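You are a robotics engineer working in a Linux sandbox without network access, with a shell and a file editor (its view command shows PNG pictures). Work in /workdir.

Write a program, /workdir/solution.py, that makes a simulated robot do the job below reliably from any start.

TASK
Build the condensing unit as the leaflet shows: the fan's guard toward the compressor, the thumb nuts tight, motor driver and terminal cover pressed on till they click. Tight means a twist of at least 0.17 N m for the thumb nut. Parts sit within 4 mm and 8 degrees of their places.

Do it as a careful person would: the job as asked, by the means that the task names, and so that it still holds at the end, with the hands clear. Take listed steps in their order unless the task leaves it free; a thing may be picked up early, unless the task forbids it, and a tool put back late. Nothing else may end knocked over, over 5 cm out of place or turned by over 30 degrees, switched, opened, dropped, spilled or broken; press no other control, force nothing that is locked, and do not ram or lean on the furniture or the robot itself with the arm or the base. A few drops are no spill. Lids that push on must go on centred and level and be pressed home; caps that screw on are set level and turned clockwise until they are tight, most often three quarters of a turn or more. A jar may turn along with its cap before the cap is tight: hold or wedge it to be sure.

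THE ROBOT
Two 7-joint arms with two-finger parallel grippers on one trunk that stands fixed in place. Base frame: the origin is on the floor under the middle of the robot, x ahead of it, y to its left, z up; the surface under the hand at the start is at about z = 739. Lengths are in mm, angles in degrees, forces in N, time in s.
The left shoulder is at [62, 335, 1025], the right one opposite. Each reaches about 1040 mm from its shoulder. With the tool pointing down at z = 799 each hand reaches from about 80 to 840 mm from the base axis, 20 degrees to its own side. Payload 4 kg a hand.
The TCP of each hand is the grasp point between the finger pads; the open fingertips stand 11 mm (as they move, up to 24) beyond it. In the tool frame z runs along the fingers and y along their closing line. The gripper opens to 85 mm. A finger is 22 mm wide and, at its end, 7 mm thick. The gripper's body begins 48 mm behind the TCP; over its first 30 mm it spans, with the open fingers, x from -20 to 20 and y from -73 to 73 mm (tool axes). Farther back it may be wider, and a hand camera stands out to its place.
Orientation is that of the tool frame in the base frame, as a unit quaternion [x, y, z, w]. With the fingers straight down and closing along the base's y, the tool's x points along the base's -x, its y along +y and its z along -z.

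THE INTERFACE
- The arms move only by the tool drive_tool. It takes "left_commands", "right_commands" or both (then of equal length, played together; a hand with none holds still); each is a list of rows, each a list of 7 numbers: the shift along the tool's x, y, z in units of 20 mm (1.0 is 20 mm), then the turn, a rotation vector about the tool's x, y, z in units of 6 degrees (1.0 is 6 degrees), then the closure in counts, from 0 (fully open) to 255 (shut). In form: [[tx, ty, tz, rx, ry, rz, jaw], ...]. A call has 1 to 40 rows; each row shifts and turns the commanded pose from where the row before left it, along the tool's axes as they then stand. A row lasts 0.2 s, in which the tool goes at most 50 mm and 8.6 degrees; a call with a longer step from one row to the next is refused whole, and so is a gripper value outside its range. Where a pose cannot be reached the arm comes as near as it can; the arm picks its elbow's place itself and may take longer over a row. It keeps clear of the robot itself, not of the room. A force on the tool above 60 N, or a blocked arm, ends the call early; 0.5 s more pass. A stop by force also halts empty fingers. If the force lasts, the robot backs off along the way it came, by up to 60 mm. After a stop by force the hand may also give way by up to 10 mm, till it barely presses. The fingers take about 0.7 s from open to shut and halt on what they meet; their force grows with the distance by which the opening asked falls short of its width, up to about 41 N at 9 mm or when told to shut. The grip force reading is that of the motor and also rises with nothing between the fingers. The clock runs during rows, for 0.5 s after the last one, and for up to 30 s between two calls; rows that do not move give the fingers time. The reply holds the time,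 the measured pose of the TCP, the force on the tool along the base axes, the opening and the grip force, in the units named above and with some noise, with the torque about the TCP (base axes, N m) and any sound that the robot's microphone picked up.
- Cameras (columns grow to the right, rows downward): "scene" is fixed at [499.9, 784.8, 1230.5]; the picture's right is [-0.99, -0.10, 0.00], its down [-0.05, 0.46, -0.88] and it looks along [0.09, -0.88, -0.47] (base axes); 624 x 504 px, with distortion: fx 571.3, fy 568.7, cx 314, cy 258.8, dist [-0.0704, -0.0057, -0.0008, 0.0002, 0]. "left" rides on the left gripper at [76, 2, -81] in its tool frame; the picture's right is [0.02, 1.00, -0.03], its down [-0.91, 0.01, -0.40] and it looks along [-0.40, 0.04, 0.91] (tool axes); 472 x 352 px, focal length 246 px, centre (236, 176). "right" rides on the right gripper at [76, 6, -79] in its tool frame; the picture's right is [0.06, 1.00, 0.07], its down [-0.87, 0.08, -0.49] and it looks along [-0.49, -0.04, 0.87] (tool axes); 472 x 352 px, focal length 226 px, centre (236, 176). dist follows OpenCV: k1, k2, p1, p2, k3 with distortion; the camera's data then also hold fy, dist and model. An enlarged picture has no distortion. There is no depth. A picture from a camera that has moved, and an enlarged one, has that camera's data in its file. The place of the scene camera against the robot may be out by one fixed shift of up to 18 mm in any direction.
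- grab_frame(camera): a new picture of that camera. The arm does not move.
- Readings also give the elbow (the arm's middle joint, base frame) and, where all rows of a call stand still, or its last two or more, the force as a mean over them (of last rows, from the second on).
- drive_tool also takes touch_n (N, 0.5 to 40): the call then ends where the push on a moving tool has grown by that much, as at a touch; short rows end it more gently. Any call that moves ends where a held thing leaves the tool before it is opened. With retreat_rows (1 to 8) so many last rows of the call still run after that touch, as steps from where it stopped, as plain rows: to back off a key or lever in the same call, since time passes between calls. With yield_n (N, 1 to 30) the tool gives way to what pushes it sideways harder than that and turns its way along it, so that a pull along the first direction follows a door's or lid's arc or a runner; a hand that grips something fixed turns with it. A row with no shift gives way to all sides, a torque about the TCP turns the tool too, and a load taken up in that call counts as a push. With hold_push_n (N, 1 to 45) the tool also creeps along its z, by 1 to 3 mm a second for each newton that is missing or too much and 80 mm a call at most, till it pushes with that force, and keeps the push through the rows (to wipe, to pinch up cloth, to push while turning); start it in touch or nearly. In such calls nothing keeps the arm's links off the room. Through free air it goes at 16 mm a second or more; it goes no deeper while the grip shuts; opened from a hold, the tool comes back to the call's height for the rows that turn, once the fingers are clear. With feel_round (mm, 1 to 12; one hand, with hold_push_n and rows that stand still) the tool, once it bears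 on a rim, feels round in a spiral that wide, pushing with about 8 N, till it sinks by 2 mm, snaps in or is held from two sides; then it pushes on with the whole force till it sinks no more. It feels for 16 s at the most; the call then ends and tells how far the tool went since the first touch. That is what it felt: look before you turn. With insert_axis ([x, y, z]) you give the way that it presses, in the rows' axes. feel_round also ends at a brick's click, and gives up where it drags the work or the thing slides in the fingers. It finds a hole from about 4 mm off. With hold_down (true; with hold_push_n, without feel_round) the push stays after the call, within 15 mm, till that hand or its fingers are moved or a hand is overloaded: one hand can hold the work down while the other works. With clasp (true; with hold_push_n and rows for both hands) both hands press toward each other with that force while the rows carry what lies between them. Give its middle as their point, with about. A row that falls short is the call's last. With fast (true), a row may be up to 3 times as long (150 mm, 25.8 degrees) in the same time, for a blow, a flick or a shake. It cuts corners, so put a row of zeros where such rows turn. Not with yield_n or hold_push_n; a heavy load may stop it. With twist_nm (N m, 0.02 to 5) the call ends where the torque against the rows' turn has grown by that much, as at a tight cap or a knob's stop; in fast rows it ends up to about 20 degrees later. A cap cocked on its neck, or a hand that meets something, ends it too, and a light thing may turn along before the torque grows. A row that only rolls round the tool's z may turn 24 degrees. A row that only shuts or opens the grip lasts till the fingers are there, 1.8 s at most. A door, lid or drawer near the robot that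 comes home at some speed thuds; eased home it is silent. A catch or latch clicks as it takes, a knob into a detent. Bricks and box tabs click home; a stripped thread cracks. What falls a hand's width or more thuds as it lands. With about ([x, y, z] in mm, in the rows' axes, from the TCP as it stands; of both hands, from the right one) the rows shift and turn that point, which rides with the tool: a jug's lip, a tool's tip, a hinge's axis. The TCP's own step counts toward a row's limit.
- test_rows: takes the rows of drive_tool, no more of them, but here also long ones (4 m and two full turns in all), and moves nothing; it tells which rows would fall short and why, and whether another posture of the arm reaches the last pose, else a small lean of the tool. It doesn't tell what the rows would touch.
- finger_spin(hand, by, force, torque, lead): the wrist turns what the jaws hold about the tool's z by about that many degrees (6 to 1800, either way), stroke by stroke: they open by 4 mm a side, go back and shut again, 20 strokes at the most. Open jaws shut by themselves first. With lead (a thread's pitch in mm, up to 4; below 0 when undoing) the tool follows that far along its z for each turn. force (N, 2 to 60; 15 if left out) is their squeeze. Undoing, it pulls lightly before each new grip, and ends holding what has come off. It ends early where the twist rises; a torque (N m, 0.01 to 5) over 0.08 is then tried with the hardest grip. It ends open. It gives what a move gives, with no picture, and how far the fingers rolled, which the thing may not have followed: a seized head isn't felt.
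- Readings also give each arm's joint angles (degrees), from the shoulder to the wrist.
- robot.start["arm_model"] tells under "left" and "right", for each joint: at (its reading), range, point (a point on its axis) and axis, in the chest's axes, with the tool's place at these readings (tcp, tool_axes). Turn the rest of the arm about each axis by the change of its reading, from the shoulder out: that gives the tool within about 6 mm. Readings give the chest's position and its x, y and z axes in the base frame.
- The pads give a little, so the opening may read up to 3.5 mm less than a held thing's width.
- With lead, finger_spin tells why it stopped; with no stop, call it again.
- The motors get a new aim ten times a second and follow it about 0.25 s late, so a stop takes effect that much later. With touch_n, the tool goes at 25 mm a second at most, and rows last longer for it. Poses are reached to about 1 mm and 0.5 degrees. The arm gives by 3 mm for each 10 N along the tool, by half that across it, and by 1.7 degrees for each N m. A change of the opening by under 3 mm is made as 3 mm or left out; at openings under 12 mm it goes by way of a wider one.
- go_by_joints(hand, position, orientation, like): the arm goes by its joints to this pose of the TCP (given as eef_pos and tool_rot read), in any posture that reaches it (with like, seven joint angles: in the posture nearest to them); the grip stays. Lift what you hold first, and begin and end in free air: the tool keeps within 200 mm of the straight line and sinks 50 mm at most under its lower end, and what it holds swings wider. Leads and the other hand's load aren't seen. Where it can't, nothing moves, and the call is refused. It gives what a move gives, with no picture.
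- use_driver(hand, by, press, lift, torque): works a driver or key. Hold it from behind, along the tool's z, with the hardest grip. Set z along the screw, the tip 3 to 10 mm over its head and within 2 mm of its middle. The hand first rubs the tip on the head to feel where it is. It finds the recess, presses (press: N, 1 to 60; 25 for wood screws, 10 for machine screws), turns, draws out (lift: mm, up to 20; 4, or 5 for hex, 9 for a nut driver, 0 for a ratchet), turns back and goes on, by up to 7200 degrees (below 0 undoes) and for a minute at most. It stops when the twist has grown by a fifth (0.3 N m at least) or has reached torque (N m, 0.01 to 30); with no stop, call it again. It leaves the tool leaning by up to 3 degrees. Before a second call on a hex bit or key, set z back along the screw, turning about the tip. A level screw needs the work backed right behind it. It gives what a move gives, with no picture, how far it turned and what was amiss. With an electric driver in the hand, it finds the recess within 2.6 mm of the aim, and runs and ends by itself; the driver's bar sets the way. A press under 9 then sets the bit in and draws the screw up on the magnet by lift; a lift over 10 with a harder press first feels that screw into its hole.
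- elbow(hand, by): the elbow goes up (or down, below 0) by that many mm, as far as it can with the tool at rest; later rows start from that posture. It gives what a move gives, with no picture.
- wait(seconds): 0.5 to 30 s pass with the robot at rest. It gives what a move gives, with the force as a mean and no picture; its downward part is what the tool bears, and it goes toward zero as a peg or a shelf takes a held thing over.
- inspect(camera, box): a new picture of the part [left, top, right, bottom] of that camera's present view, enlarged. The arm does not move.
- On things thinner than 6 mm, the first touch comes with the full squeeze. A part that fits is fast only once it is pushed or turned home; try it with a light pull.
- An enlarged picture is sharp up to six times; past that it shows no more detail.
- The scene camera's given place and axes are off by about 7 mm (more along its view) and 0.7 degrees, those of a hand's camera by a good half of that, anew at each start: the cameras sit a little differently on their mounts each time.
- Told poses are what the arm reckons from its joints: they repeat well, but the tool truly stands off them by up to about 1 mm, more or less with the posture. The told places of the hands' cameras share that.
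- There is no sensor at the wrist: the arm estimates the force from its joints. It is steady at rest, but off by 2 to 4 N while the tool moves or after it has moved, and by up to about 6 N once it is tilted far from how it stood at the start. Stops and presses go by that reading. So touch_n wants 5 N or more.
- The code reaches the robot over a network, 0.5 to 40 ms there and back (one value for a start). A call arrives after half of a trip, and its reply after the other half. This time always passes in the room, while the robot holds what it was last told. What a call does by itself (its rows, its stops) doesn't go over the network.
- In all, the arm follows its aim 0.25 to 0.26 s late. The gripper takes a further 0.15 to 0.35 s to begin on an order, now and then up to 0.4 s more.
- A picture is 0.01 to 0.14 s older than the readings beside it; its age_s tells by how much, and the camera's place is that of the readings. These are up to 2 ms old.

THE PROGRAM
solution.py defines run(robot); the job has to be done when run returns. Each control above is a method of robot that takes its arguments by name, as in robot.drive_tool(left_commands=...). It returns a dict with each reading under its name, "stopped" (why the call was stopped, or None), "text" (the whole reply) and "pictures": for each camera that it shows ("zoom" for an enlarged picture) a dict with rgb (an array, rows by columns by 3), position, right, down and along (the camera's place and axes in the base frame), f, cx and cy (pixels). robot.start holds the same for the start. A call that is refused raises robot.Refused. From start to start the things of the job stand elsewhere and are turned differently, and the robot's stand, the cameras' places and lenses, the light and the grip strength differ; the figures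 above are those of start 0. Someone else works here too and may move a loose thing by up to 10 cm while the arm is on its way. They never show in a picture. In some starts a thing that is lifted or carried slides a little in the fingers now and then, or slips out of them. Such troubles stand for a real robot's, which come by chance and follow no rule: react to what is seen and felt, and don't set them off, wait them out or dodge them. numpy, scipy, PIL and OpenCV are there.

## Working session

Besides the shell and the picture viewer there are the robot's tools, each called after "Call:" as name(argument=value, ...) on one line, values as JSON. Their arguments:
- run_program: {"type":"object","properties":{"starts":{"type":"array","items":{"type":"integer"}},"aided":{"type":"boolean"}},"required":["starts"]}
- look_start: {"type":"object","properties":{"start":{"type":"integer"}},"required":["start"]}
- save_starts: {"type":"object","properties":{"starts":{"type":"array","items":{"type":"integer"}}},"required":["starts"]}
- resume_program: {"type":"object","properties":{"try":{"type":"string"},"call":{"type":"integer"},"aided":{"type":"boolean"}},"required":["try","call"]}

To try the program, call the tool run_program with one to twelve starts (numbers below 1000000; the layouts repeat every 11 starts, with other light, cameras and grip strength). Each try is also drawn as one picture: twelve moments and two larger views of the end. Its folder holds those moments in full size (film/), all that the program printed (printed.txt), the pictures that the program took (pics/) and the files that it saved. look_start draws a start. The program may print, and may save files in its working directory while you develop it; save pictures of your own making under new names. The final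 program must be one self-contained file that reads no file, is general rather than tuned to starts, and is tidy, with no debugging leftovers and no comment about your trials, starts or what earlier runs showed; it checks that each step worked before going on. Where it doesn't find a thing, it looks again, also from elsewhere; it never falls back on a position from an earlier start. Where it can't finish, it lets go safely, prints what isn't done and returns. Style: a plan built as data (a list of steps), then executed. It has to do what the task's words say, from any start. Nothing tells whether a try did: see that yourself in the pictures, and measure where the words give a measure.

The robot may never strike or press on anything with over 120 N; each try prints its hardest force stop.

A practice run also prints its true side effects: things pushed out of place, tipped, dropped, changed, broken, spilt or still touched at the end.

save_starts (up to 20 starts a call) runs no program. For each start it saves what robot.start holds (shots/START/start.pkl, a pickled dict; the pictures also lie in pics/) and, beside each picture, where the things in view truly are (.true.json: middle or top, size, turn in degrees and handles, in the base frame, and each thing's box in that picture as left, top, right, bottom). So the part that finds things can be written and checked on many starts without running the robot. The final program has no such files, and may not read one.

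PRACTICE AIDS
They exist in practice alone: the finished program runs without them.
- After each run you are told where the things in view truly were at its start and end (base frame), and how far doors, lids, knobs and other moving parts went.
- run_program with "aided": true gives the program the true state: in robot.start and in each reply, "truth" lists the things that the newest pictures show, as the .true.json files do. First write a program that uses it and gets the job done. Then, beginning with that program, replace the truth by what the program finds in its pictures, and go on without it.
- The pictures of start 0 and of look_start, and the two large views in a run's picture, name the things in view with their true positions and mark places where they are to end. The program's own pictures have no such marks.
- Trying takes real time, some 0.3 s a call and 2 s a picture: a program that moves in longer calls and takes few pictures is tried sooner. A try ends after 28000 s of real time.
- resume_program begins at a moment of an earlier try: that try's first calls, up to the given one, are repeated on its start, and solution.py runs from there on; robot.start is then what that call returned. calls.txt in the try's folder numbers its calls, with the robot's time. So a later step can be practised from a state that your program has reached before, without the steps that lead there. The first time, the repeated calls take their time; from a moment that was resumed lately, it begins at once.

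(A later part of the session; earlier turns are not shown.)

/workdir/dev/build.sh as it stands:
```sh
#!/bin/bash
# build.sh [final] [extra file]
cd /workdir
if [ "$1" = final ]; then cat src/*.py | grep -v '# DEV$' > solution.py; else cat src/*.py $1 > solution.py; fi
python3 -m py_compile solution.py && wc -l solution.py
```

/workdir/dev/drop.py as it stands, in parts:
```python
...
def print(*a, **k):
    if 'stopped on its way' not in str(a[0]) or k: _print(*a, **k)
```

```bash
cd /workdir && cat src/70_skills.py; cat dev/drop.py dev/notight.py
```

```text
# ---------------------------------------------------------------- taking and letting go

def withdraw(arm):
    """Lets go and draws the hand back to where it sees what it held."""
    arm.load = None
    arm.set_opening(max(arm.opening, arm.gap + 10))
    arm.move(backed(arm.tool, 25), lookout(arm.tool, 25), pace=15, rest=2)


def reach_for(bench, thing, grip):
    """Brings the open hand over a thing, and measures it from there."""
    grip.arm.opening = WIDE
    dev("grip", thing.kind.name, grip.note)  # DEV
    bench.travel(grip.arm, lookout(thing.frame @ grip.take, 20))
    if not bench.sight(grip.arm, thing):
        raise Trouble(f"the {thing.kind.name} is not where it was")


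def grasp(bench, thing, grip):
    """Goes down round a thing and shuts the fingers on it."""
    reach_for(bench, thing, grip)
    arm, tool, width = grip.arm, thing.frame @ grip.take, grip.handle.width * bench.scale
    arm.opening = grip.opening
    arm.move(backed(tool, 25), rest=2)
    if any(arm.move(tool, touch_n=8) or norm(arm.tool[:3, 3] - tool[:3, 3]) < 2 for _ in range(2)):
        arm.set_opening(width - grip.handle.squeeze)
        dev("gripped", arm.gap - width, arm.reply[arm.name + "_finger_force"], untwist(inv(tool) @ arm.tool), arm.force)  # DEV
        if abs(arm.gap - width) < 4.5 and arm.grips:
            return
    withdraw(arm)
    raise Trouble(f"the fingers did not get hold of the {thing.kind.name}")


def check_load(bench, arm):
    if not (arm.grips and bench.sight_load(arm)):
        raise Trouble(f"the {arm.load.kind.name} has slipped")


def pick(bench, thing, grip):
    grasp(bench, thing, grip)
    arm, clear = grip.arm, thing.at[2] + 20
    arm.take(thing)
    arm.move(raised(arm.tool, grip.handle.lift), pace=10, rest=2)
    for _ in range(5 if thing.kind.weight else 0):
        if thing.at[2] < clear and not arm.reply["stopped"]:    # too heavy this far out
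            dev("heavy", thing.at[2] - clear + 20)  # DEV
            arm.move(pose(25 * unit((arm.shoulder - thing.at) * (1, 1, 0))) @ arm.tool, pace=10, rest=2)
    check_load(bench, arm)


def lower(arm, aim):
    """Goes down to the aim, or until the load is stopped; gives how far it stays above the aim."""
    for force, past in ((7, 2), (10, 3)):
        if arm.tool[2, 3] - aim[2, 3] > 1.5:
            arm.move(raised(aim, -past), pace=4, touch_n=force)
            dev("  down", (arm.reply["stopped"] or "")[:60], arm.tool[:3, 3] - aim[:3, 3], arm.force)  # DEV
    return arm.tool[2, 3] - aim[2, 3]


def lay(arm, frame):
    """Lowers the load to a frame on the bench that it is over, and lets go."""
    aim = raised(frame @ inv(arm.hold), -1)
    arm.move(raised(aim, arm.tool[2, 3] - aim[2, 3]), pace=20)
    lower(arm, aim)
    thing = arm.load
    withdraw(arm)
    thing.frame = frame


# ---------------------------------------------------------------- parts that lie badly

def anywhere(frame):
    return True


def any_grip(bench, thing, frame):
    """A function that gives the best grip by any handle from this frame to another."""
    return Grips(bench, thing, frame, range(len(thing.kind.handles))).best


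def plan_move(bench, thing, grip_for, aims, count=6):
    """A grip that brings a part to a free spot, and its frame there; or None.

    Each aim is a way to rest, and a test that the frame has to pass.
    """
    for rest, suits in aims:
        stance = thing.kind.stance(bench.scale, *rest)
        for spot in bench.free_spots(thing, stance)[:count]:
            frames = [pose(spot, yaw) @ stance for yaw in np.arange(0, thing.kind.period_in(stance) or 1, 30)]
            moves = [(grip, frame) for grip, frame in zip(map(grip_for, frames), frames) if grip]
            for grip, frame in sorted(moves, key=lambda move: move[0].cost):
                if suits(frame):
                    return grip, frame @ grip.turn
    return None


def move_part(bench, thing, aims, count=6):
    """Moves a part to a free spot, for the first of the aims that can be met."""
    t0 = time.time()  # DEV
    move = plan_move(bench, thing, any_grip(bench, thing, thing.frame), aims, count)
    dev("plan move", time.time() - t0, move and (move[1][:3, 3], round(tilt_of(move[1]))))  # DEV
    if not move:
        raise Trouble(f"the hands can't move the {thing.kind.name} as it lies")
    grip, frame = move
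    pick(bench, thing, grip)
    if norm(untwist(grip.arm.hold @ grip.take)[3:]) > 8:    # it has swung in the fingers
        _, frame = plan_move(bench, thing, partial(keep_grip, bench, grip.arm), aims, count) or (None, None)
    if frame is None:
        raise Trouble(f"the {thing.kind.name} hangs badly in the fingers")
    bench.travel(grip.arm, raised(frame @ inv(grip.arm.hold), 25))
    check_load(bench, grip.arm)
    lay(grip.arm, frame)
    if not bench.sight(grip.arm, thing):
        raise Trouble(f"the {thing.kind.name} did not stay where it was set down")


def free_hands(bench):
    """Sets down what a hand still holds: on a free spot, or else right where it is."""
    for arm in bench.arms:
        thing = arm.load
        if thing:
            arm.rest()
            aims = [(rest, anywhere) for rest in (*thing.kind.rests, UPRIGHT)]
            move = arm.grips and plan_move(bench, thing, partial(keep_grip, bench, arm), aims)
            with suppress(Trouble):
                if move:
                    bench.travel(arm, raised(move[1] @ inv(arm.hold), 35))
                    lay(arm, move[1])
            if arm.load and arm.grips:
                lay(arm, raised(thing.frame, bench.level - thing.kind.bottom(thing.frame)))
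            arm.load, thing.fallen = None, True


def plan_hand_over(bench, thing, start, seat):
    """The grips with which one hand takes a part up and the other to its seat, and the frame between; or None."""
    plans = []
    for (giver, taker), yaw in itertools.product(itertools.permutations(bench.arms), (0, -25, 25)):
        meeting = sized(pose((560, 0, bench.level + MEETING), yaw, roll=45 * giver.side), bench.scale)
        taking = Grips(bench, thing, meeting, arms=[taker]).best(seat.frame(bench), seat.entry)
        if taking:
            tool = meeting @ taking.take
            hand = [carry(stage, hand_points(gap, 10))
                    for stage, gap in ((tool, 40), (lookout(tool, 20), 85), (lookout(tool, 70), 85))]
            giving = Grips(bench, thing, start, [1], [giver]).best(meeting, -10, hand)
            plans += [(giving, taking, meeting)] if giving else []
    return min(plans, key=lambda plan: plan[0].cost + plan[1].cost, default=None)


def hand_over(bench, thing, giving, taking, meeting):
    giver, taker = giving.arm, taking.arm
    pick(bench, thing, giving)
    bench.travel(giver, meeting @ giving.turn @ inv(giver.hold))
    check_load(bench, giver)
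    thing.frame = thing.frame @ inv(giving.turn)
    giver.take(thing)
    bench.travel(taker, backed(thing.frame @ taking.take, 200))
    grasp(bench, thing, taking)
    taker.take(thing)
    giver.load = None
    giver.set_opening(giver.gap + 12)
    giver.move(backed(giver.tool, 25), backed(giver.tool, 200), pace=20)
    check_load(bench, taker)


def fetch(bench, thing, seat):
    """Gets a part into a hand that can seat it, first moving it or standing it up if need be; gives the grip."""
    def direct(frame):
        upright = min(tilt_of(frame @ turn) for turn in kind.turns) < (20 if stands else 50)
        return upright and Grips(bench, thing, frame).best(seat.frame(bench), seat.entry)

    def onward(frame):
        if stands:
            return plan_move(bench, thing, any_grip(bench, thing, frame), [(UPRIGHT, direct)], 2)
        return plan_hand_over(bench, thing, frame, seat)

    kind, stands = thing.kind, UPRIGHT in thing.kind.rests
    aims = [(rest, direct if rest == UPRIGHT else onward) for rest in kind.rests if rest != UPSIDE_DOWN]
    for _ in range(4):
        if grip := direct(thing.frame):
            pick(bench, thing, grip)
            return grip
        if plan := not stands and onward(thing.frame):
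            hand_over(bench, thing, *plan)
            return plan[1]
        move_part(bench, thing, aims + [(rest, anywhere) for rest in kind.rests])
    raise Trouble(f"the {kind.name} does not come to hand")


# ---------------------------------------------------------------- seating

@dataclass(eq=False)
class Seat:
    """A part's place in the unit."""
    kind: Kind
    entry: float    # how far the part goes into it
    points: list    # for each of the part's pegs: the kind of part that bears it, and where

    def frame(self, bench):
        """The frame that brings the part's pegs to the points, as they were last seen."""
        points = np.array([carry(bench.first(host).frame, point) for host, point in self.points])
        pegs = np.array(self.kind.pegs, float)
        here, there = ((p - p.mean(0)) @ (1, 1j, 0) for p in (pegs, points))
        yaw = np.degrees(np.angle(np.vdot(here, there)))
        return sized(pose(points.mean(0), yaw), bench.scale) @ pose(-pegs.mean(0))

    def holds(self, bench, thing):
        marks = [*self.kind.pegs, self.kind.mesh.high * UP]
        wanted = carry(self.frame(bench), marks)
        return any(np.abs(carry(thing.frame @ turn, marks) - wanted).max() < 3.5 for turn in self.kind.turns)

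    def part(self, bench):
        return next((thing for thing in bench.things if thing.seat is self), None)


def put(bench, grip, seat):
    """Carries the load over its seat, measures both once more, lowers it by touch and lets go."""
    arm, thing, entry = grip.arm, grip.arm.load, seat.entry * bench.scale

    def goal(rise=0.0):
        return raised(seat.frame(bench) @ grip.turn @ inv(arm.hold), rise)

    bench.travel(arm, lookout(goal(), entry + 8))
    for aside in ((0, 0), (0, 0), (1.2, 0), (-1.2, 0), (0, 1.2), (0, -1.2)):
        check_load(bench, arm)
        for host in dict(seat.points):
            if not bench.sight(arm, bench.first(host)):
                raise Trouble(f"the {host.name} is not where it was")
        aim = pose((*aside, 0)) @ goal()
        arm.move(raised(aim, entry + 8), pace=20)
        short = lower(arm, aim)
        if not arm.grips:
            raise Trouble(f"the {thing.kind.name} has slipped")
        if short < min(entry / 2, 3):
            withdraw(arm)
            thing.frame = seat.frame(bench)
            return
        arm.move(goal(entry + 8), lookout(goal(), entry + 8), pace=15, rest=2)
    raise Trouble(f"the {thing.kind.name} does not go into its seat")


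def install(bench, seat):
    """Takes a loose part and sets it in the seat."""
    loose, place = [thing for thing in bench.all(seat.kind) if not thing.seat], seat.frame(bench)[:3, 3]
    if not loose:
        raise Trouble(f"no {seat.kind.name} was found")
    thing = min(loose, key=lambda thing: norm(thing.at - place))
    if not seat.holds(bench, thing):
        grip = fetch(bench, thing, seat)
        grip.arm.clicked = False
        put(bench, grip, seat)
        if not (bench.sight(grip.arm, thing) and seat.holds(bench, thing)):
            raise Trouble(f"the {seat.kind.name} is not in its seat")
        thing.fast = grip.arm.clicked and seat.kind in (DRIVER, COVER)
    thing.seat = seat


def press_home(bench, seat):
    """Presses on a seated part with the shut fingertips until it clicks."""
    thing = seat.part(bench)
    grip = Grips(bench, thing, thing.frame).best(thing.frame, 25)
    if not grip:
        raise Trouble(f"the {seat.kind.name} is out of reach")
    reach_for(bench, thing, grip)
    arm = grip.arm
    arm.set_opening(0)
    tips = carry(arm.tool, pads_mesh(0).quads.reshape(-1, 3))
    tip = tips[tips[:, 2] < tips[:, 2].min() + 0.5].mean(0)
    touch = pose(carry(thing.frame, seat.kind.mesh.high * UP) - tip) @ arm.tool
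    arm.move(raised(touch, 12), raised(touch, 4), pace=15)
    arm.clicked = False
    for preload, force in ((0, 25), (0, 40), (6, 40)):
        if preload:
            arm.move(raised(touch, -preload), pace=3)
        arm.move(raised(touch, -50), pace=3, touch_n=force)
        dev("  press", force, arm.clicked, (arm.reply["stopped"] or "")[:60], arm.tool[:3, 3] - touch[:3, 3], arm.force)  # DEV
        arm.move(raised(touch, 4), pace=5)
        if arm.clicked:
            break
    arm.move(raised(touch, 25), pace=15)
    thing.fast = arm.clicked
    if not thing.fast:
        raise Trouble(f"the {seat.kind.name} did not click")


# ---------------------------------------------------------------- the thumb nuts

PAN_SPREAD = 125    # how far from its middle the pan's friction acts


def best_stroke(bench, pan, stud, spare=0.0):
    """The longest roll round a stud, with the camera away from the compressor: (angle, arm, first bearing)."""
    top = carry(pan, (*stud, 63))
    bearings = heading(top - (pan @ COMPRESSOR_SEAT)[:3, 3]) + np.arange(-30, 31)
    best = 0.0, None, 0.0
    for arm in sorted(bench.arms, key=lambda arm: norm(arm.shoulder - top)):
        at = top + spare * unit((top - arm.shoulder) * (1, 1, 0))
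        able = bearings[np.isfinite(arm.strain([pointing(at, bearing) for bearing in bearings]))]
        for run in np.split(able, np.flatnonzero(np.diff(able) > 1.5) + 1):
            if len(run) - 1 > best[0]:
                best = len(run) - 1, arm, run[-1]
    return best


def swept(points, way, margin):
    """Whether the pan comes near the points in any of these frames."""
    return any((np.abs(carry(inv(frame), points[::4])[:, :2]) < PAN.mesh.high[:2] + margin).all(1).any()
               for frame in way)


def trail(frame, hitch, move):
    """The frames that the pan goes through when it is drawn by one of its points, round which it can swing."""
    way = [frame]
    for step in [np.divide(move, 6)] * 6:
        lever = carry(way[-1], hitch) - way[-1][:3, 3]
        swing = np.degrees(np.cross(lever, step)[2] / (lever @ lever + PAN_SPREAD ** 2))
        way.append(pose(step) @ turned(way[-1], swing, hitch))
    return way[1:]


def plan_slide(bench, pan):
    """The least slide that brings the studs within reach: by which mount and how far, and the parts in its way."""
    moves = sorted(((x, y, 0) for x in range(-200, 101, 10) for y in range(-195, 196, 15)), key=norm)
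    loose = [thing for thing in bench.things if thing is not pan and not thing.seat]
    least, best = np.inf, None
    for move, mount in itertools.product(moves, bench.all(MOUNT)):
        way = trail(pan.frame, carry(inv(pan.frame), mount.at), move)
        if norm(move) < least and all(best_stroke(bench, way[-1], stud, 12)[0] > 40 for stud in STUDS):
            hit = [thing for thing in loose if swept(thing.points, way, 8)]
            cost = norm(move) + sum(100 if thing.kind in (*SMALL, DRIVER, FAN) else np.inf for thing in hit)
            if cost < least:
                least, best = cost, (mount, move, hit)
                note = move, np.round(carry(inv(pan.frame), mount.at)), heading(way[-1][:, 0]) - heading(pan.frame[:, 0]), [thing.kind.name for thing in hit]  # DEV
    if not best:
        raise Trouble("there is no room to draw the pan within reach")
    dev("draw near", note)  # DEV
    return best


def draw_near(bench):
    """Slides the pan over the bench by a mount, so that a hand can stand upright over each stud."""
    pan = bench.first(PAN)
    mount, move, hit = plan_slide(bench, pan)
    hitch = carry(inv(pan.frame), mount.at)
    for thing in hit:
        def clear(frame, points=thing.kind.points):
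            return not swept(carry(frame, points), trail(pan.frame, hitch, move), 30)
        move_part(bench, thing, [(UPRIGHT, clear)], 30)
    arm = bench.nearer_arm(mount.at + move)
    grip = Grips(bench, mount, mount.frame, arms=[arm]).best(mount.frame)
    if not grip:
        raise Trouble("the base pan is out of reach")
    grasp(bench, mount, grip)
    start = arm.tool
    arm.move(pose(move) @ start, pace=6)
    bench.shift(pan, trail(pan.frame, hitch, (arm.tool - start)[:3, 3] * (1, 1, 0))[-1])
    dev("  dragged", arm.reply["stopped"], arm.force)  # DEV
    withdraw(arm)
    if not bench.sight(bench.overlook(pan.at), pan, 30, 25):
        raise Trouble("the base pan did not follow the hand")


def read_height(bench, arm, nut):
    """Measures how far down its stud a nut has gone."""
    views, others = [arm.look(nut.corners, 4)], bench.solids(nut)
    frames = [fit(NUT.mesh, raised(nut.frame, rise), views, others, (0, 0.7, 2, 0, 0, 0, 0), (1, 0.5, 0.3),
                  pose(nut.at, heading(arm.tool[:, 0]))) for rise in (1, -1)]
    share, frame = best_of(NUT.mesh, frames, views, others)
    snap("turn", views, [(NUT.mesh, frame)], others, nut.frame)  # DEV
    if share < PROOF:
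        raise Trouble("the thumb nut is not seen on its stud")
    nut.frame = frame
    return nut.at[2]


def tighten(bench, seat):
    """Turns a nut down stroke by stroke, until the twist stops the hand twice or the fingers only slip round it."""
    nut, pan, stud = seat.part(bench), bench.first(PAN), seat.points[0][1][:2]
    foot = carry(pan.frame @ COMPRESSOR_SEAT, (0, 0, 4))[2]
    angle, arm, bearing = best_stroke(bench, pan.frame, stud)
    if angle < 20:
        raise Trouble("the thumb nut is out of reach")
    width, third = NUT.handles[0].width * bench.scale, np.r_[0, 0, 0, 0, 0, angle / 3]
    arm.opening = width - 9
    stroke = [arm.row(), *[arm.row(third)] * 3]
    arm.opening = width + 8
    stroke += [arm.row(), *[arm.row(-third)] * 3]
    take = grip_on(NUT.handles[0], bench.scale, bearing, 0)
    bench.travel(arm, pose(nut.at + 30 * UP) @ take)
    if not bench.sight(arm, nut):
        raise Trouble("the thumb nut is not on its stud")
    heights, stops, window = [], 0, int(np.ceil(120 / angle)) + 1
    while len(heights) < 30 and arm.move(pose(nut.at) @ take, pace=10, rest=2):
        heights.append(read_height(bench, arm, nut) - foot)
        stalled = len(heights) > window and heights[-1 - window] - heights[-1] < 0.8
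        dev("  tighten", arm.name, angle, heights[-1], stops, stalled)  # DEV
        if heights[-1] < 2.5 and (stops >= 2 or stalled):
            nut.fast = True
            arm.move(raised(arm.tool, 30), pace=15)
            return
        if not arm.drive(stroke * 5, twist_nm=0.5):
            stops += "torque" in arm.reply["stopped"] and heights[-1] < 3
            arm.rest()
    raise Trouble("the thumb nut does not come tight")
_follow, _drive, _checkpoint = Bench.follow, Arm.drive, checkpoint
DROP = dict(step=None, done=set(), rng=None, cut=None, kinds=None, far=0.9)
def checkpoint(bench, name):
    if name != 'trouble': DROP['step'] = name
    _checkpoint(bench, name)
def follow(self, arm, goal):
    if DROP['rng'] is None: DROP['rng'] = np.random.default_rng(int(abs(arm.mount[0, 3]) * 1e4))
    if arm.load and DROP['step'] not in DROP['done'] and str(DROP['step']).startswith('set') and (DROP['kinds'] is None or arm.load.kind in DROP['kinds']):
        DROP['done'].add(DROP['step']); DROP['cut'] = DROP['rng'].uniform(0, DROP['far'])
    _follow(self, arm, goal)
def drive(self, rows, **options):
    if DROP['cut'] is None: return _drive(self, rows, **options)
    k, DROP['cut'] = int(DROP['cut'] * len(rows)), None
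    rows = [list(r) for r in rows[:k + 2]]
    for r in rows[k:]: r[6] = float(max(3 * (WIDE - self.gap - 12), 0))
    _drive(self, rows); self.rest(3)
    dev('INJECTED DROP', self.load.kind.name, self.load.middle)
    return False
Bench.follow, Arm.drive = follow, drive
DROP['kinds'] = [k for k in STOCK if k is not FAN]
_open, _recover, FAILS = open_steps, recover, Counter()
def recover(bench):
    FAILS[DROP['step']] += 1; _recover(bench)
def open_steps(bench):
    for name in [n for n in FAILS if FAILS[n] == 4]:
        print('GIVEN UP', name); FAILS[name] += 1
    return [s for s in _open(bench) if FAILS[s[0]] < 4]
_print = print
def print(*a, **k):
    if 'stopped on its way' not in str(a[0]) or k: _print(*a, **k)
PLAN = [s for s in PLAN if s[1] is not tighten]
```

```bash
cd /workdir && dev/build.sh final && cp solution.py dev/final_v1.py && awk 'length>120' solution.py
```

```text
1919 solution.py
                               for roll in np.arange(0, 360, self.flip) for yaw in np.arange(0, 360, self.period or 15)])
                 handles=(Handle((0, 0, 107), 18, 12, (90,)), Handle((0, 60, 129.5), 15.2, 6.5, (0, 180), squeeze=4, lift=130)),
    """The share of the mesh's visible edges that the views show where they should be, apart from known solids' edges."""
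    return best_of(mesh, [fit(mesh, frame, views, others, slack, (0.8, 0.5, 0.3)) for frame in frames[:2]], views, others)
```

Call:
run_program(starts=[100,101])

```text
start 100: the program ran to its end; ended at 2254 s after 1048 calls; force stops 0; side effects: cu nut1 was turned back after it was tightened; picture: runs/024_start100/film.png
truly, at the start (base frame, mm): compressor mount middle [699.0, -69.0, 742.0], turned -41.0 degrees; compressor mount middle [750.0, -162.0, 742.0], turned -111.0 degrees; compressor mount middle [611.0, -159.0, 742.0], turned -110.0 degrees; small compressor middle [879.0, -108.0, 791.0], turned -62.0 degrees; guarded fan middle [653.0, 343.0, 781.0], turned -78.0 degrees; finned condenser middle [606.0, 511.0, 806.0], turned 89.0 degrees; small receiver middle [674.0, 448.0, 806.0], turned -68.0 degrees; discharge pipe middle [608.0, 575.0, 762.0], turned 179.0 degrees; liquid pipe middle [550.0, 446.0, 763.0], turned 179.0 degrees; thumb nut middle [685.0, -131.0, 742.0], turned -90.0 degrees; thumb nut middle [556.0, -6.0, 742.0], turned -91.0 degrees; thumb nut middle [627.0, -247.0, 742.0], turned -97.0 degrees; terminal cover middle [697.0, -214.0, 743.0], turned -95.0 degrees; motor driver middle [929.0, -252.0, 759.0], turned 13.0 degrees; base pan middle [766.0, 165.0, 756.0], turned -127.0 degrees; parts board middle [606.0, 507.0, 742.0], turned -91.0 degrees
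truly, at the end (base frame, mm): compressor mount middle [735.0, 105.0, 754.0], turned -34.0 degrees; compressor mount middle [632.0, 78.0, 754.0], turned -110.0 degrees; compressor mount middle [659.0, 182.0, 754.0], turned -60.0 degrees; small compressor middle [664.0, 111.0, 819.0], turned -135.0 degrees; guarded fan middle [786.0, 228.0, 793.0], turned -135.0 degrees; finned condenser middle [810.0, 251.0, 812.0], turned 45.0 degrees; small receiver middle [686.0, 253.0, 812.0], turned -36.0 degrees; discharge pipe middle [772.0, 168.0, 888.0], turned -153.0 degrees; liquid pipe middle [727.0, 274.0, 889.0], turned -154.0 degrees; thumb nut middle [631.0, 77.0, 774.0], turned -150.0 degrees; thumb nut middle [735.0, 105.0, 774.0], turned -51.0 degrees; thumb nut middle [659.0, 181.0, 774.0], turned -143.0 degrees; terminal cover middle [663.0, 119.0, 855.0], turned -96.0 degrees; motor driver middle [585.0, 164.0, 772.0], turned 45.0 degrees; parts board middle [606.0, 507.0, 742.0], turned -91.0 degrees
Trouble with 'set thumb nut 1': the thumb nut has slipped.
Trouble with 'set thumb nut 3': the fingers did not get hold of the thumb nut.
Trouble with 'tighten thumb nut 2': the thumb nut does not come tight.
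Trouble with 'tighten thumb nut 2': the thumb nut does not come tight.
Trouble with 'tighten thumb nut 2': the thumb nut does not come tight.
Trouble with 'tighten thumb nut 2': the thumb nut does not come tight.
The condensing unit is built.

start 101: the program ran to its end; ended at 1812 s after 643 calls; force stops 0; side effects: none; picture: runs/024_start101/film.png
truly, at the start (base frame, mm): compressor mount middle [600.0, -98.0, 743.0], turned -90.0 degrees; compressor mount middle [643.0, -213.0, 743.0], turned -92.0 degrees; compressor mount middle [650.0, -422.0, 743.0], turned -136.0 degrees; small compressor middle [763.0, -293.0, 791.0], turned -72.0 degrees; guarded fan middle [848.0, 171.0, 780.0], turned -76.0 degrees; finned condenser middle [652.0, 307.0, 805.0], turned 84.0 degrees; small receiver middle [712.0, 240.0, 805.0], turned 63.0 degrees; discharge pipe middle [659.0, 370.0, 762.0], turned 174.0 degrees; liquid pipe middle [592.0, 248.0, 763.0], turned 174.0 degrees; thumb nut middle [538.0, -136.0, 743.0], turned -56.0 degrees; thumb nut middle [523.0, -239.0, 743.0], turned -75.0 degrees; thumb nut middle [483.0, -389.0, 743.0], turned -126.0 degrees; terminal cover middle [606.0, -403.0, 744.0], turned -89.0 degrees; motor driver middle [780.0, -428.0, 760.0], turned 15.0 degrees; parts board middle [652.0, 304.0, 743.0], turned -96.0 degrees; base pan middle [764.0, -47.0, 756.0], turned -82.0 degrees
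truly, at the end (base frame, mm): compressor mount middle [632.0, -113.0, 755.0], turned -134.0 degrees; compressor mount middle [713.0, -46.0, 755.0], turned -76.0 degrees; compressor mount middle [614.0, -8.0, 755.0], turned -75.0 degrees; small compressor middle [648.0, -69.0, 818.0], turned -111.0 degrees; guarded fan middle [708.0, 84.0, 792.0], turned -111.0 degrees; finned condenser middle [720.0, 115.0, 811.0], turned 69.0 degrees; small receiver middle [610.0, 65.0, 811.0], turned 79.0 degrees; discharge pipe middle [721.0, 25.0, 885.0], turned -129.0 degrees; liquid pipe middle [638.0, 100.0, 886.0], turned -128.0 degrees; thumb nut middle [714.0, -46.0, 774.0], turned -6.0 degrees; thumb nut middle [632.0, -113.0, 774.0], turned 23.0 degrees; thumb nut middle [615.0, -9.0, 774.0], turned 83.0 degrees; terminal cover middle [644.0, -63.0, 853.0], turned -43.0 degrees; motor driver middle [556.0, -55.0, 772.0], turned -110.0 degrees; parts board middle [652.0, 304.0, 743.0], turned -96.0 degrees
Trouble with 'set mount 3': the right arm was stopped on its way.
Trouble with 'tighten thumb nut 1': the thumb nut does not come tight.
Trouble with 'tighten thumb nut 2': the thumb nut is not seen on its stud.
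Trouble with 'set the motor driver': the right arm was stopped on its way.
The condensing unit is built.
```

```bash
cd /workdir && ls runs/024_start100 && head -c 3000 runs/024_start100/calls.txt && grep -c . runs/024_start100/calls.txt
```

```text
calls.txt
film
film.png
pics
printed.txt
solution.py
1 0.0 s grab_frame
2 0.1 s grab_frame
3 8.0 s go_by_joints
4 15.7 s go_by_joints
5 20.7 s drive_tool
6 20.7 s inspect
7 20.7 s inspect
8 20.8 s inspect
9 25.3 s drive_tool
10 25.3 s inspect
11 25.3 s inspect
12 25.4 s inspect
13 29.9 s drive_tool
14 29.9 s inspect
15 29.9 s inspect
16 30.0 s inspect
17 43.8 s drive_tool
18 48.8 s drive_tool
19 48.8 s inspect
20 48.8 s inspect
21 48.9 s inspect
22 53.4 s drive_tool
23 53.4 s inspect
24 53.4 s inspect
25 53.5 s inspect
26 58.0 s drive_tool
27 58.0 s inspect
28 58.0 s inspect
29 58.1 s inspect
30 65.4 s drive_tool
31 71.4 s drive_tool
32 71.4 s inspect
33 76.8 s drive_tool
34 76.8 s inspect
35 78.8 s drive_tool
36 78.8 s inspect
37 81.5 s drive_tool
38 88.2 s drive_tool
39 96.5 s drive_tool
40 96.5 s inspect
41 98.5 s drive_tool
42 98.5 s inspect
43 100.4 s drive_tool
44 105.8 s drive_tool
45 105.8 s inspect
46 110.6 s drive_tool
47 110.6 s inspect
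48 118.9 s drive_tool
49 123.0 s drive_tool
50 123.0 s inspect
51 123.8 s inspect
52 127.2 s drive_tool
53 127.2 s inspect
54 131.5 s drive_tool
55 131.6 s inspect
56 136.9 s drive_tool
57 136.9 s inspect
58 137.4 s inspect
59 138.1 s inspect
60 138.9 s inspect
61 139.2 s inspect
62 139.5 s inspect
63 142.9 s drive_tool
64 142.9 s inspect
65 143.2 s inspect
66 148.1 s drive_tool
67 154.0 s drive_tool
68 154.1 s inspect
69 154.3 s inspect
70 157.8 s drive_tool
71 157.8 s inspect
72 158.4 s inspect
73 162.5 s drive_tool
74 162.5 s inspect
75 166.4 s drive_tool
76 166.5 s inspect
77 170.2 s drive_tool
78 170.2 s inspect
79 176.6 s drive_tool
80 185.0 s drive_tool
81 185.0 s inspect
82 186.2 s drive_tool
83 187.7 s drive_tool
84 189.2 s drive_tool
85 190.7 s drive_tool
86 190.8 s inspect
87 195.1 s drive_tool
88 195.1 s inspect
89 195.4 s inspect
90 197.1 s drive_tool
91 199.8 s drive_tool
92 200.9 s drive_tool
93 202.8 s drive_tool
94 202.8 s inspect
95 210.5 s drive_tool
96 217.5 s drive_tool
97 217.5 s inspect
98 219.2 s drive_tool
99 220.8 s drive_tool
100 222.6 s drive_tool
101 224.1 s drive_tool
102 224.1 s inspect
103 228.8 s drive_tool
104 228.8 s inspect
105 229.2 s inspect
106 230.7 s drive_tool
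107 233.2 s drive_tool
108 234.5 s drive_tool
109 236.4 s drive_tool
110 236.4 s inspect
111 244.7 s drive_tool
112 254.1 s drive_tool
113 255.2 s drive_tool
114 255.2 s inspect
115 257.1 s drive_tool
116 258.6 s drive_tool
117 259.9 s drive_tool
118 261.5 s drive_tool
119 261.5 s inspect
120 267.4 s drive_tool
121 267.4 s inspect
122 267.8 s inspect
123 269.3 s drive_tool
124 272.0 s drive_tool
125 273.4 s drive_tool
126 275.3 s drive_tool
127 275.3 s inspect
128 280.0 s drive_tool
129 280.0 s inspect
130 281.7 s drive_tool
131 283.3 s drive_tool
132 285.1 s drive_tool
133 288.0 s drive_tool
134 289.7 s drive_tool
135 291.7 s drive_tool
136 297.2 s drive_tool
137 297.2 s inspect
138 307.1 s drive_tool
139 316.4 s drive_tool
140 318.4 s drive_tool
141 318.4 s inspect
142 319.7 s drive_tool
143 321.2 s drive_tool
144 322.6 s drive_tool
145 324.2 s drive_tool
1048
```

View /workdir/runs/024_start100/film.png

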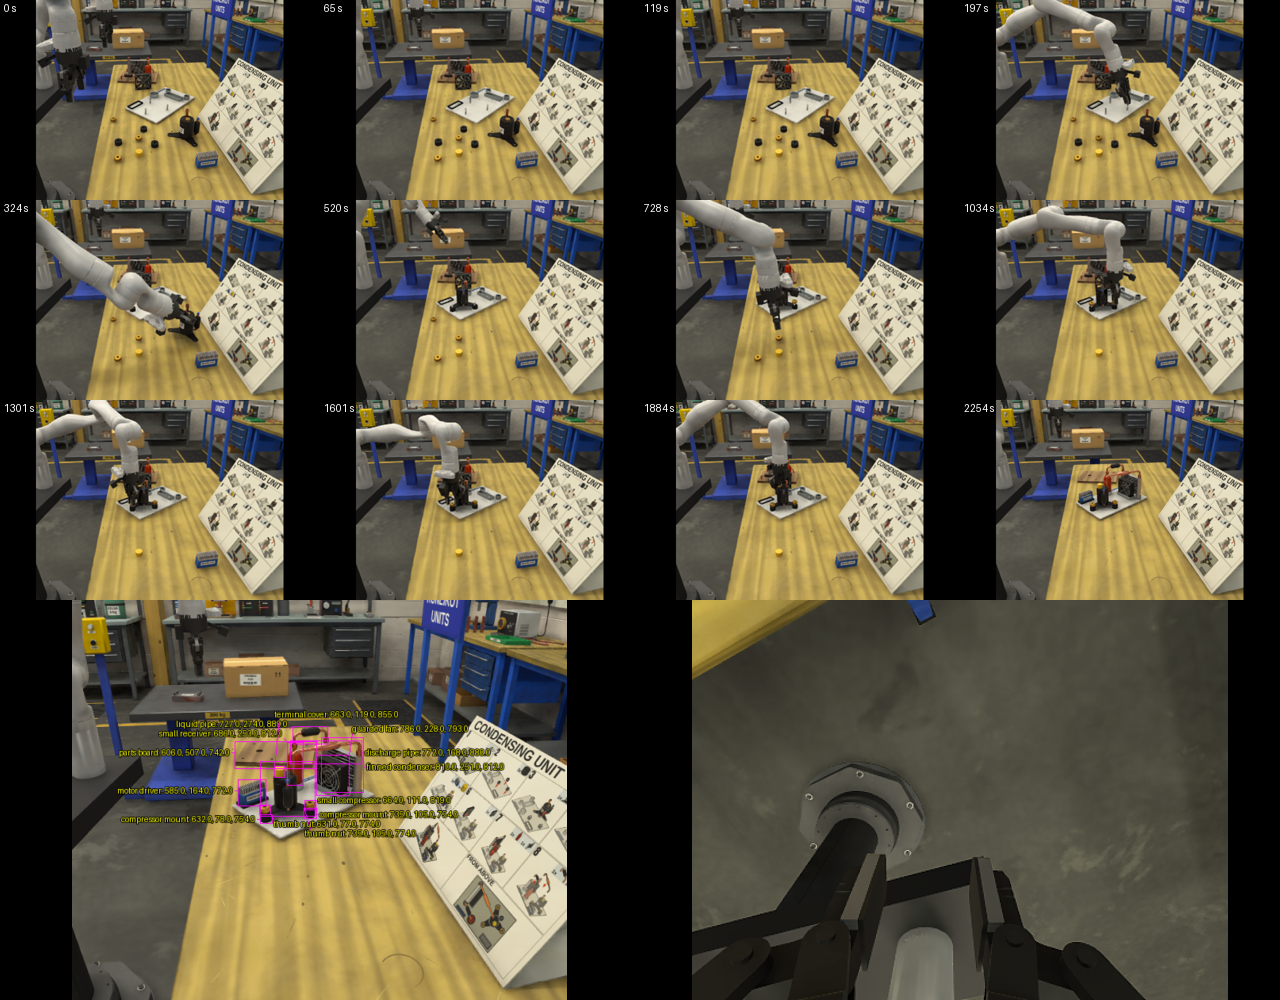

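```bash
cd /workdir && awk '{printf "%s:%s:%s ", $1,$2,substr($4,1,1)} END {print ""}' runs/024_start100/calls.txt | tr ' ' '\n' | sed -n 290,520p | tr '\n' ' '; ls runs/024_start100/pics | wc -l; ls runs/024_start100/pics | head; cat dev/ev.sh dev/lg.py dev/snaps.py dev/tr.py dev/st.py; cat dev/lib.py
```

```text
290:792.5:d 291:792.5:i 292:792.6:i 293:797.8:d 294:797.9:i 295:803.0:d 296:803.0:i 297:808.1:d 298:808.2:i 299:822.8:d 300:822.9:i 301:826.0:d 302:826.0:i 303:829.4:d 304:829.4:i 305:834.6:d 306:834.6:i 307:839.8:d 308:839.8:i 309:844.9:d 310:845.0:i 311:858.1:d 312:862.3:g 313:870.9:d 314:872.2:d 315:872.2:i 316:873.9:d 317:875.5:d 318:877.0:d 319:878.5:d 320:878.5:i 321:884.7:d 322:884.7:i 323:885.2:i 324:886.9:d 325:888.2:d 326:890.0:d 327:891.9:d 328:891.9:i 329:897.5:d 330:897.5:i 331:899.2:d 332:899.2:i 333:917.5:d 334:918.6:d 335:918.6:i 336:940.2:d 337:941.3:d 338:941.3:i 339:959.1:d 340:960.2:d 341:960.3:i 342:978.1:d 343:979.3:d 344:979.3:i 345:982.0:d 346:982.9:d 347:985.5:d 348:985.5:i 349:988.0:d 350:988.9:d 351:991.2:d 352:991.3:i 353:993.9:d 354:994.9:d 355:997.2:d 356:997.2:i 357:1015.3:d 358:1016.5:d 359:1016.5:i 360:1034.1:d 361:1035.2:d 362:1035.2:i 363:1053.0:d 364:1054.1:d 365:1054.1:i 366:1056.4:d 367:1057.7:d 368:1059.8:d 369:1059.8:i 370:1061.4:d 371:1062.7:d 372:1063.8:d 373:1063.8:i 374:1065.6:d 375:1066.9:d 376:1068.0:d 377:1068.0:i 378:1069.3:d 379:1075.4:d 380:1075.4:i 381:1077.0:d 382:1077.1:i 383:1094.4:d 384:1095.5:d 385:1095.5:i 386:1112.4:d 387:1113.5:d 388:1113.5:i 389:1130.4:d 390:1131.5:d 391:1131.5:i 392:1148.6:d 393:1149.7:d 394:1149.7:i 395:1165.3:d 396:1166.4:d 397:1166.4:i 398:1182.7:d 399:1183.8:d 400:1183.9:i 401:1200.8:d 402:1201.9:d 403:1201.9:i 404:1214.0:d 405:1215.1:d 406:1216.8:d 407:1216.8:i 408:1233.8:d 409:1234.9:d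 410:1234.9:i 411:1248.1:d 412:1249.0:d 413:1251.2:d 414:1251.2:i 415:1253.1:d 416:1254.4:d 417:1255.8:d 418:1255.8:i 419:1257.8:d 420:1259.1:d 421:1260.7:d 422:1260.7:i 423:1262.8:d 424:1264.1:d 425:1266.0:d 426:1266.0:i 427:1269.3:d 428:1270.7:d 429:1272.6:d 430:1272.6:i 431:1275.5:d 432:1276.8:d 433:1278.9:d 434:1278.9:i 435:1281.9:d 436:1283.2:d 437:1285.1:d 438:1285.1:i 439:1288.2:d 440:1289.3:d 441:1291.2:d 442:1291.2:i 443:1294.1:d 444:1295.4:d 445:1297.5:d 446:1297.6:i 447:1300.6:d 448:1302.0:d 449:1304.1:d 450:1304.1:i 451:1322.7:d 452:1323.8:d 453:1323.9:i 454:1326.4:d 455:1327.7:d 456:1329.6:d 457:1329.7:i 458:1332.7:d 459:1334.2:d 460:1336.4:d 461:1336.5:i 462:1338.2:d 463:1339.3:d 464:1340.4:d 465:1340.4:i 466:1343.5:d 467:1344.5:d 468:1346.6:d 469:1346.6:i 470:1348.3:d 471:1349.7:d 472:1350.8:d 473:1350.8:i 474:1352.3:d 475:1353.5:d 476:1354.6:d 477:1354.6:i 478:1356.1:d 479:1357.6:d 480:1358.7:d 481:1358.8:i 482:1360.5:d 483:1361.8:d 484:1362.9:d 485:1362.9:i 486:1365.9:d 487:1366.8:d 488:1368.9:d 489:1368.9:i 490:1370.6:d 491:1372.0:d 492:1380.1:d 493:1380.1:i 494:1380.6:i 495:1380.7:i 496:1389.5:d 497:1389.5:i 498:1391.3:d 499:1391.4:i 500:1392.9:d 501:1394.2:d 502:1395.3:d 503:1395.3:i 504:1396.8:d 505:1398.0:d 506:1399.1:d 507:1399.1:i 508:1400.8:d 509:1402.2:d 510:1403.3:d 511:1403.3:i 512:1404.8:d 513:1406.2:d 514:1407.3:d 515:1407.3:i 516:1409.0:d 517:1410.3:d 518:1411.4:d 519:1411.5:i 520:1413.2:d 682
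000_left.json
000_left.png
000_right.json
000_right.png
000_scene.json
000_scene.png
001_left.json
001_left.png
002_right.json
002_right.png
#!/bin/bash
# ev.sh RUN "step" [pattern]: events of a step
awk -v s="== $2" '/== / && !/== trouble/ {on=index($0,s)>0} on' runs/$1/dev.txt | grep -E "${3:-INJECT|examine|TROUBLE|grip|plan move|in hand|down}" | grep -v "was stopped" | sed -E 's/ +/ /g; s/\[ /[/g; s/([0-9]\.[0-9])[0-9]( |\])/\1\2/g' | cut -c1-${W:-170}
import sys,re
run,step=sys.argv[1],sys.argv[2]; lim=int(sys.argv[3]) if len(sys.argv)>3 else 999; skip=int(sys.argv[4]) if len(sys.argv)>4 else 0
D=open(f'/workdir/runs/{run}/dev.txt').read().split('\n'); L=open(f'/workdir/runs/{run}/log.txt').read().split('\n')
num=lambda l:int(re.match(r'\[?(\d+)',l).group(1))
if step[0].isdigit(): a,b=int(step)-1,99999; i=next(i for i,l in enumerate(D) if l and num(l)>a); j=len(D)
else:
    i=next(i for i,l in enumerate(D) if '== ' in l and step in l); j=next((j for j in range(i+1,len(D)) if '== ' in D[j]),len(D))
    a=num(D[i]); b=num(D[j]) if j<len(D) else 99999
rows=[(num(l),0,re.sub(r"drive_tool |_commands|'|\[\]|; the commanded pose is now the measured one",'',l)) for l in L if l and a<num(l)<=b and 'inspect' not in l]+[(num(l),1,'   '+l.replace('; the commanded pose is now the measured one','')) for l in D[i:j] if l]
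for r in sorted(rows,key=lambda r:r[:2])[skip:skip+lim]: print(r[2][:300])
import sys,glob,cv2,numpy as np
run=glob.glob(f'/workdir/runs/{sys.argv[1]}*')[0]
ims=[]
for a in sys.argv[2:]:
    fs=sorted(glob.glob(f'{run}/snaps/{int(a):03d}_*')) if a.isdigit() else sorted(glob.glob(f'{run}/snaps/*{a}*'))
    for f in fs:
        im=cv2.imread(f); ims+=[im[:,i:i+472] for i in range(0,im.shape[1],472)]
c=min(len(ims),3 if len(ims)<=9 else 4)
while len(ims)%c: ims.append(ims[0]*0)
cv2.imwrite('/workdir/view/s.png',np.vstack([np.hstack(ims[i:i+c]) for i in range(0,len(ims),c)]))
import sys,pickle,glob
def truths(run):
    f=open(glob.glob(f'/workdir/runs/{run}*/truth.pkl')[0],'rb'); out=[]
    while True:
        try: out.append(pickle.load(f))
        except EOFError: return out
if __name__=='__main__':
    seen=set(); lo=int(sys.argv[2]); hi=int(sys.argv[3]) if len(sys.argv)>3 else 99999
    for n,name,tr in truths(sys.argv[1]):
        for t in tr:
            k=(t['name'],*[round(c/3) for c in t.get('centre',[0,0,0])],round(t.get('tilt',0)/4))
            if k not in seen and lo<=n<=hi: print(n,name,t['name'],t.get('centre'),'yaw',t.get('yaw'),'tilt',t.get('tilt'),t.get('size'),t.get('foot_top_z'))
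            seen.add(k)
import sys,glob,base64
f=glob.glob(f'/workdir/runs/{sys.argv[1]}/states/{sys.argv[2]}.pkl')[0]
open('/workdir/dev/state.py','w').write(f"import base64\nSTATE = pickle.loads(base64.b64decode({base64.b64encode(open(f,'rb').read())!r}))\nCOUNT[1] = {sys.argv[2]}\n")
import pickle, json, inspect, sys, glob, os, time
for f in sorted(glob.glob('/workdir/src/*.py')): exec(compile(open(f).read(),f,'exec'))
np.set_printoptions(precision=2,suppress=True,linewidth=200)
def sheet(ims,cols=3):
    ims=list(ims)
    while len(ims)%cols: ims.append(ims[0]*0)
    return np.vstack([np.hstack(ims[i:i+cols]) for i in range(0,len(ims),cols)])
def overlay(v,items,others=(),text='',gain=1):
    im=np.clip(255*(v.rgb[:,:,::-1]/255)**(1/gain),0,255).astype(np.uint8).copy()
    for mesh,T in items:
        loc,n,rim=v.trace(mesh,T,others,3)
        for p,r in zip(v.project(carry(T,loc)),rim):
            im[int(round(p[1])),int(round(p[0]))]=(255,0,255) if r else (0,200,0)
    cv2.putText(im,text,(5,15),0,0.5,(0,0,255),1)
    return im
def shift2d(v,mesh,T,others,mm):
    loc,n,rim=v.trace(mesh,T,others)
    P=carry(T,loc); px=v.project(P); k=v.f/v.depth(P).mean()
    b=np.round(np.arctan2(n[:,1],n[:,0])/(np.pi/8)).astype(int)%8
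    c=np.zeros(2)
    for R,st in [(mm*k,3),(4,1)]:
        M=v.edge_map(st+1)
        g=np.arange(-R,R+.1,st); G=np.stack(np.meshgrid(g,g),-1).reshape(-1,2)+c
        q=np.clip(np.round(px[None]+G[:,None]).astype(int),0,v.size-1)
        sc=(M[b[None],q[...,1],q[...,0]]*np.where(rim,1,.5)).mean(1); c=G[sc.argmax()]
    return c
def T_of(p,q):
    T=pose(p); T[:3,:3]=Rotation.from_quat(q).as_matrix(); return T
def rectify(v,T,ua,va,ur,vr,k,st=10,off=(0,0,0),gain=1.):
    U,W=np.meshgrid(np.arange(ur[0],ur[1],1/k),np.arange(vr[0],vr[1],np.sign(vr[1]-vr[0])/k))
    P=np.zeros(U.shape+(3,))+off; P[...,ua]=U; P[...,va]=W
    im=cv2.remap(v.rgb,v.project(carry(T,P)).astype(np.float32),None,cv2.INTER_CUBIC)
    im=(255*(np.clip(im[:,:,::-1],0,255)/255)**(1/gain)).astype(np.uint8).copy()
    for a in range(-400,400,st):
        for b in range(-400,400,st):
            x,y=int(round((a-ur[0])*k)),int(round((b-vr[0])*k*np.sign(vr[1]-vr[0])))
            cv2.circle(im,(x,y),1,(0,255,255) if a and b else (0,0,255),-1)
        if a%(2*st)==0:
            cv2.putText(im,str(a),(int((a-ur[0])*k)-8,10),0,.35,(255,0,0)); cv2.putText(im,str(a),(0,int((a-vr[0])*k*np.sign(vr[1]-vr[0]))+3),0,.35,(255,0,0))
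    return im
def unpack(d,gap=85,pads=True,C=np.eye(4)):
    v=View.__new__(View); v.frame=d['frame']@C; v.f=d['f']; v.centre=d['centre']; v.rgb=cv2.imdecode(d['png'],1).astype(np.float32); v.size=np.array(v.rgb.shape[1::-1]); v.maps={}
    v.covers=[(fingers_mesh(gap,pads),d['tool'])]; return v
exec(open('/workdir/dev/seed.py').read().split('def save')[0])
class FakeRobot:
    def __init__(s,n): s.start=pickle.load(open(f'/workdir/shots/{n%11}/start.pkl','rb'))
    def grab_frame(s,camera): return s.start
def load_survey(n,run='018'):
    D=pickle.load(open(f'/workdir/runs/{run}_start{n}/survey.pkl','rb'))
    b=Bench(FakeRobot(n)); seed(b,D['truth'])
    cf=f'/workdir/dev/cal_{run}_{n}.pkl'
    if not os.path.exists(cf):
        for a in b.arms:
            a.mount,a.gap=D['mount'][a.name]; a.calibrate([unpack(d,pads=False) for d in D['pads'][a.name]])
        pickle.dump({a.name:a.correction for a in b.arms},open(cf,'wb'))
    C=pickle.load(open(cf,'rb'))
    return b,[unpack(d,C=C[a]) for a,d in D['wide']],[(k,T,unpack(d,C=C[a])) for a,k,T,d in D['zoom']]
def load_snap(f):
    D=pickle.load(open(f,'rb')); G=globals()
    return G[D['items'][0][0]],D['items'][0][1],D['seed'],[unpack(d,d['gap']) for d in D['views']],[(G[n].mesh,T) for n,T in D['others']],D['views'][0]['tool'],D['views'][0]['gap']
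def snaps_of(pat):
    for p in sorted(glob.glob(pat)): yield p.split('/')[-3]+' '+os.path.basename(p)[:-4], load_snap(os.path.dirname(p)+'/'+os.path.basename(p)[:3]+'.pkl')
def load_state(run,call):
    global STATE
    STATE=pickle.load(open(f'/workdir/runs/{run}/states/{call}.pkl','rb')); STATE=('x',*STATE[1:])
    b=Bench(FakeRobot(int(run.split('start')[1]))); resume(b); return b
```

```bash
cd /workdir && ls runs/024_start100/pics | grep png | sed -n 130,200p | tr '\n' ' '; cat runs/024_start100/pics/150_*.json
```

```text
254_zoom.png 257_zoom.png 259_zoom.png 262_zoom.png 264_zoom.png 268_zoom.png 270_zoom.png 272_zoom.png 275_zoom.png 278_zoom.png 280_zoom.png 282_zoom.png 285_zoom.png 290_zoom.png 292_zoom.png 293_zoom.png 298_zoom.png 299_zoom.png 304_zoom.png 308_zoom.png 313_zoom.png 315_zoom.png 316_zoom.png 321_zoom.png 325_zoom.png 333_zoom.png 336_zoom.png 337_zoom.png 339_zoom.png 341_zoom.png 344_zoom.png 346_zoom.png 348_zoom.png 350_zoom.png 352_zoom.png 354_zoom.png 356_zoom.png 362_zoom.png 367_zoom.png 369_zoom.png 370_zoom.png 375_zoom.png 377_zoom.png 379_zoom.png 383_zoom.png 386_zoom.png 389_zoom.png 393_zoom.png 397_zoom.png 401_zoom.png 405_zoom.png 408_zoom.png 412_zoom.png 415_zoom.png 419_zoom.png 423_zoom.png 427_zoom.png 430_zoom.png 432_zoom.png 436_zoom.png 439_zoom.png 442_zoom.png 445_zoom.png 449_zoom.png 452_zoom.png 455_zoom.png 459_zoom.png 463_zoom.png 467_zoom.png 471_zoom.png 475_zoom.png cat: 'runs/024_start100/pics/150_*.json': No such file or directory
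```

```bash
cd /workdir && cat > dev/pics.py <<'E'
import sys,glob,cv2,numpy as np,json
run=glob.glob(f'/workdir/runs/{sys.argv[1]}*')[0]
calls=[int(l.split()[0]) for l in open(run+'/calls.txt') if 'inspect' in l]
fs=sorted(glob.glob(run+'/pics/*_zoom.png'),key=lambda f:int(f.split('/')[-1].split('_')[0]))
print(len(calls),len(fs))
ims=[]
for a in sys.argv[2:]:
    k=int(np.argmin(np.abs(np.array(calls)-int(a)))); im=cv2.imread(fs[k]); im=(255*(im/255)**.7).astype(np.uint8); cv2.putText(im,str(calls[k]),(5,15),0,.5,(0,0,255)); ims.append(im)
    j=json.load(open(fs[k][:-3]+'json')); print(calls[k],j.get('position'),j.get('along'))
c=min(len(ims),3 if len(ims)<=9 else 4)
while len(ims)%c: ims.append(ims[0]*0)
cv2.imwrite('/workdir/view/s.png',np.vstack([np.hstack(ims[i:i+c]) for i in range(0,len(ims),c)]))
E
python3 dev/pics.py 024_start100 332 356 377 382 403 414 430 461 489
```

```text
336 336
332 [812.4, 120.3, 882.8] [-0.3669, -0.0578, -0.9285]
356 [810.7, 119.2, 877.8] [-0.3683, -0.0563, -0.928]
377 [812.8, 119.6, 878.3] [-0.3621, -0.0552, -0.9305]
382 [603.6, -6.2, 886.4] [0.1442, 0.347, -0.9268]
403 [606.0, -2.9, 883.1] [0.1372, 0.3497, -0.9268]
414 [608.5, -4.8, 880.5] [0.1265, 0.3546, -0.9264]
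430 [606.4, -3.2, 879.5] [0.1362, 0.3451, -0.9286]
461 [607.6, -4.0, 879.4] [0.1271, 0.3501, -0.9281]
489 [607.0, -4.6, 880.3] [0.1325, 0.3475, -0.9283]
```

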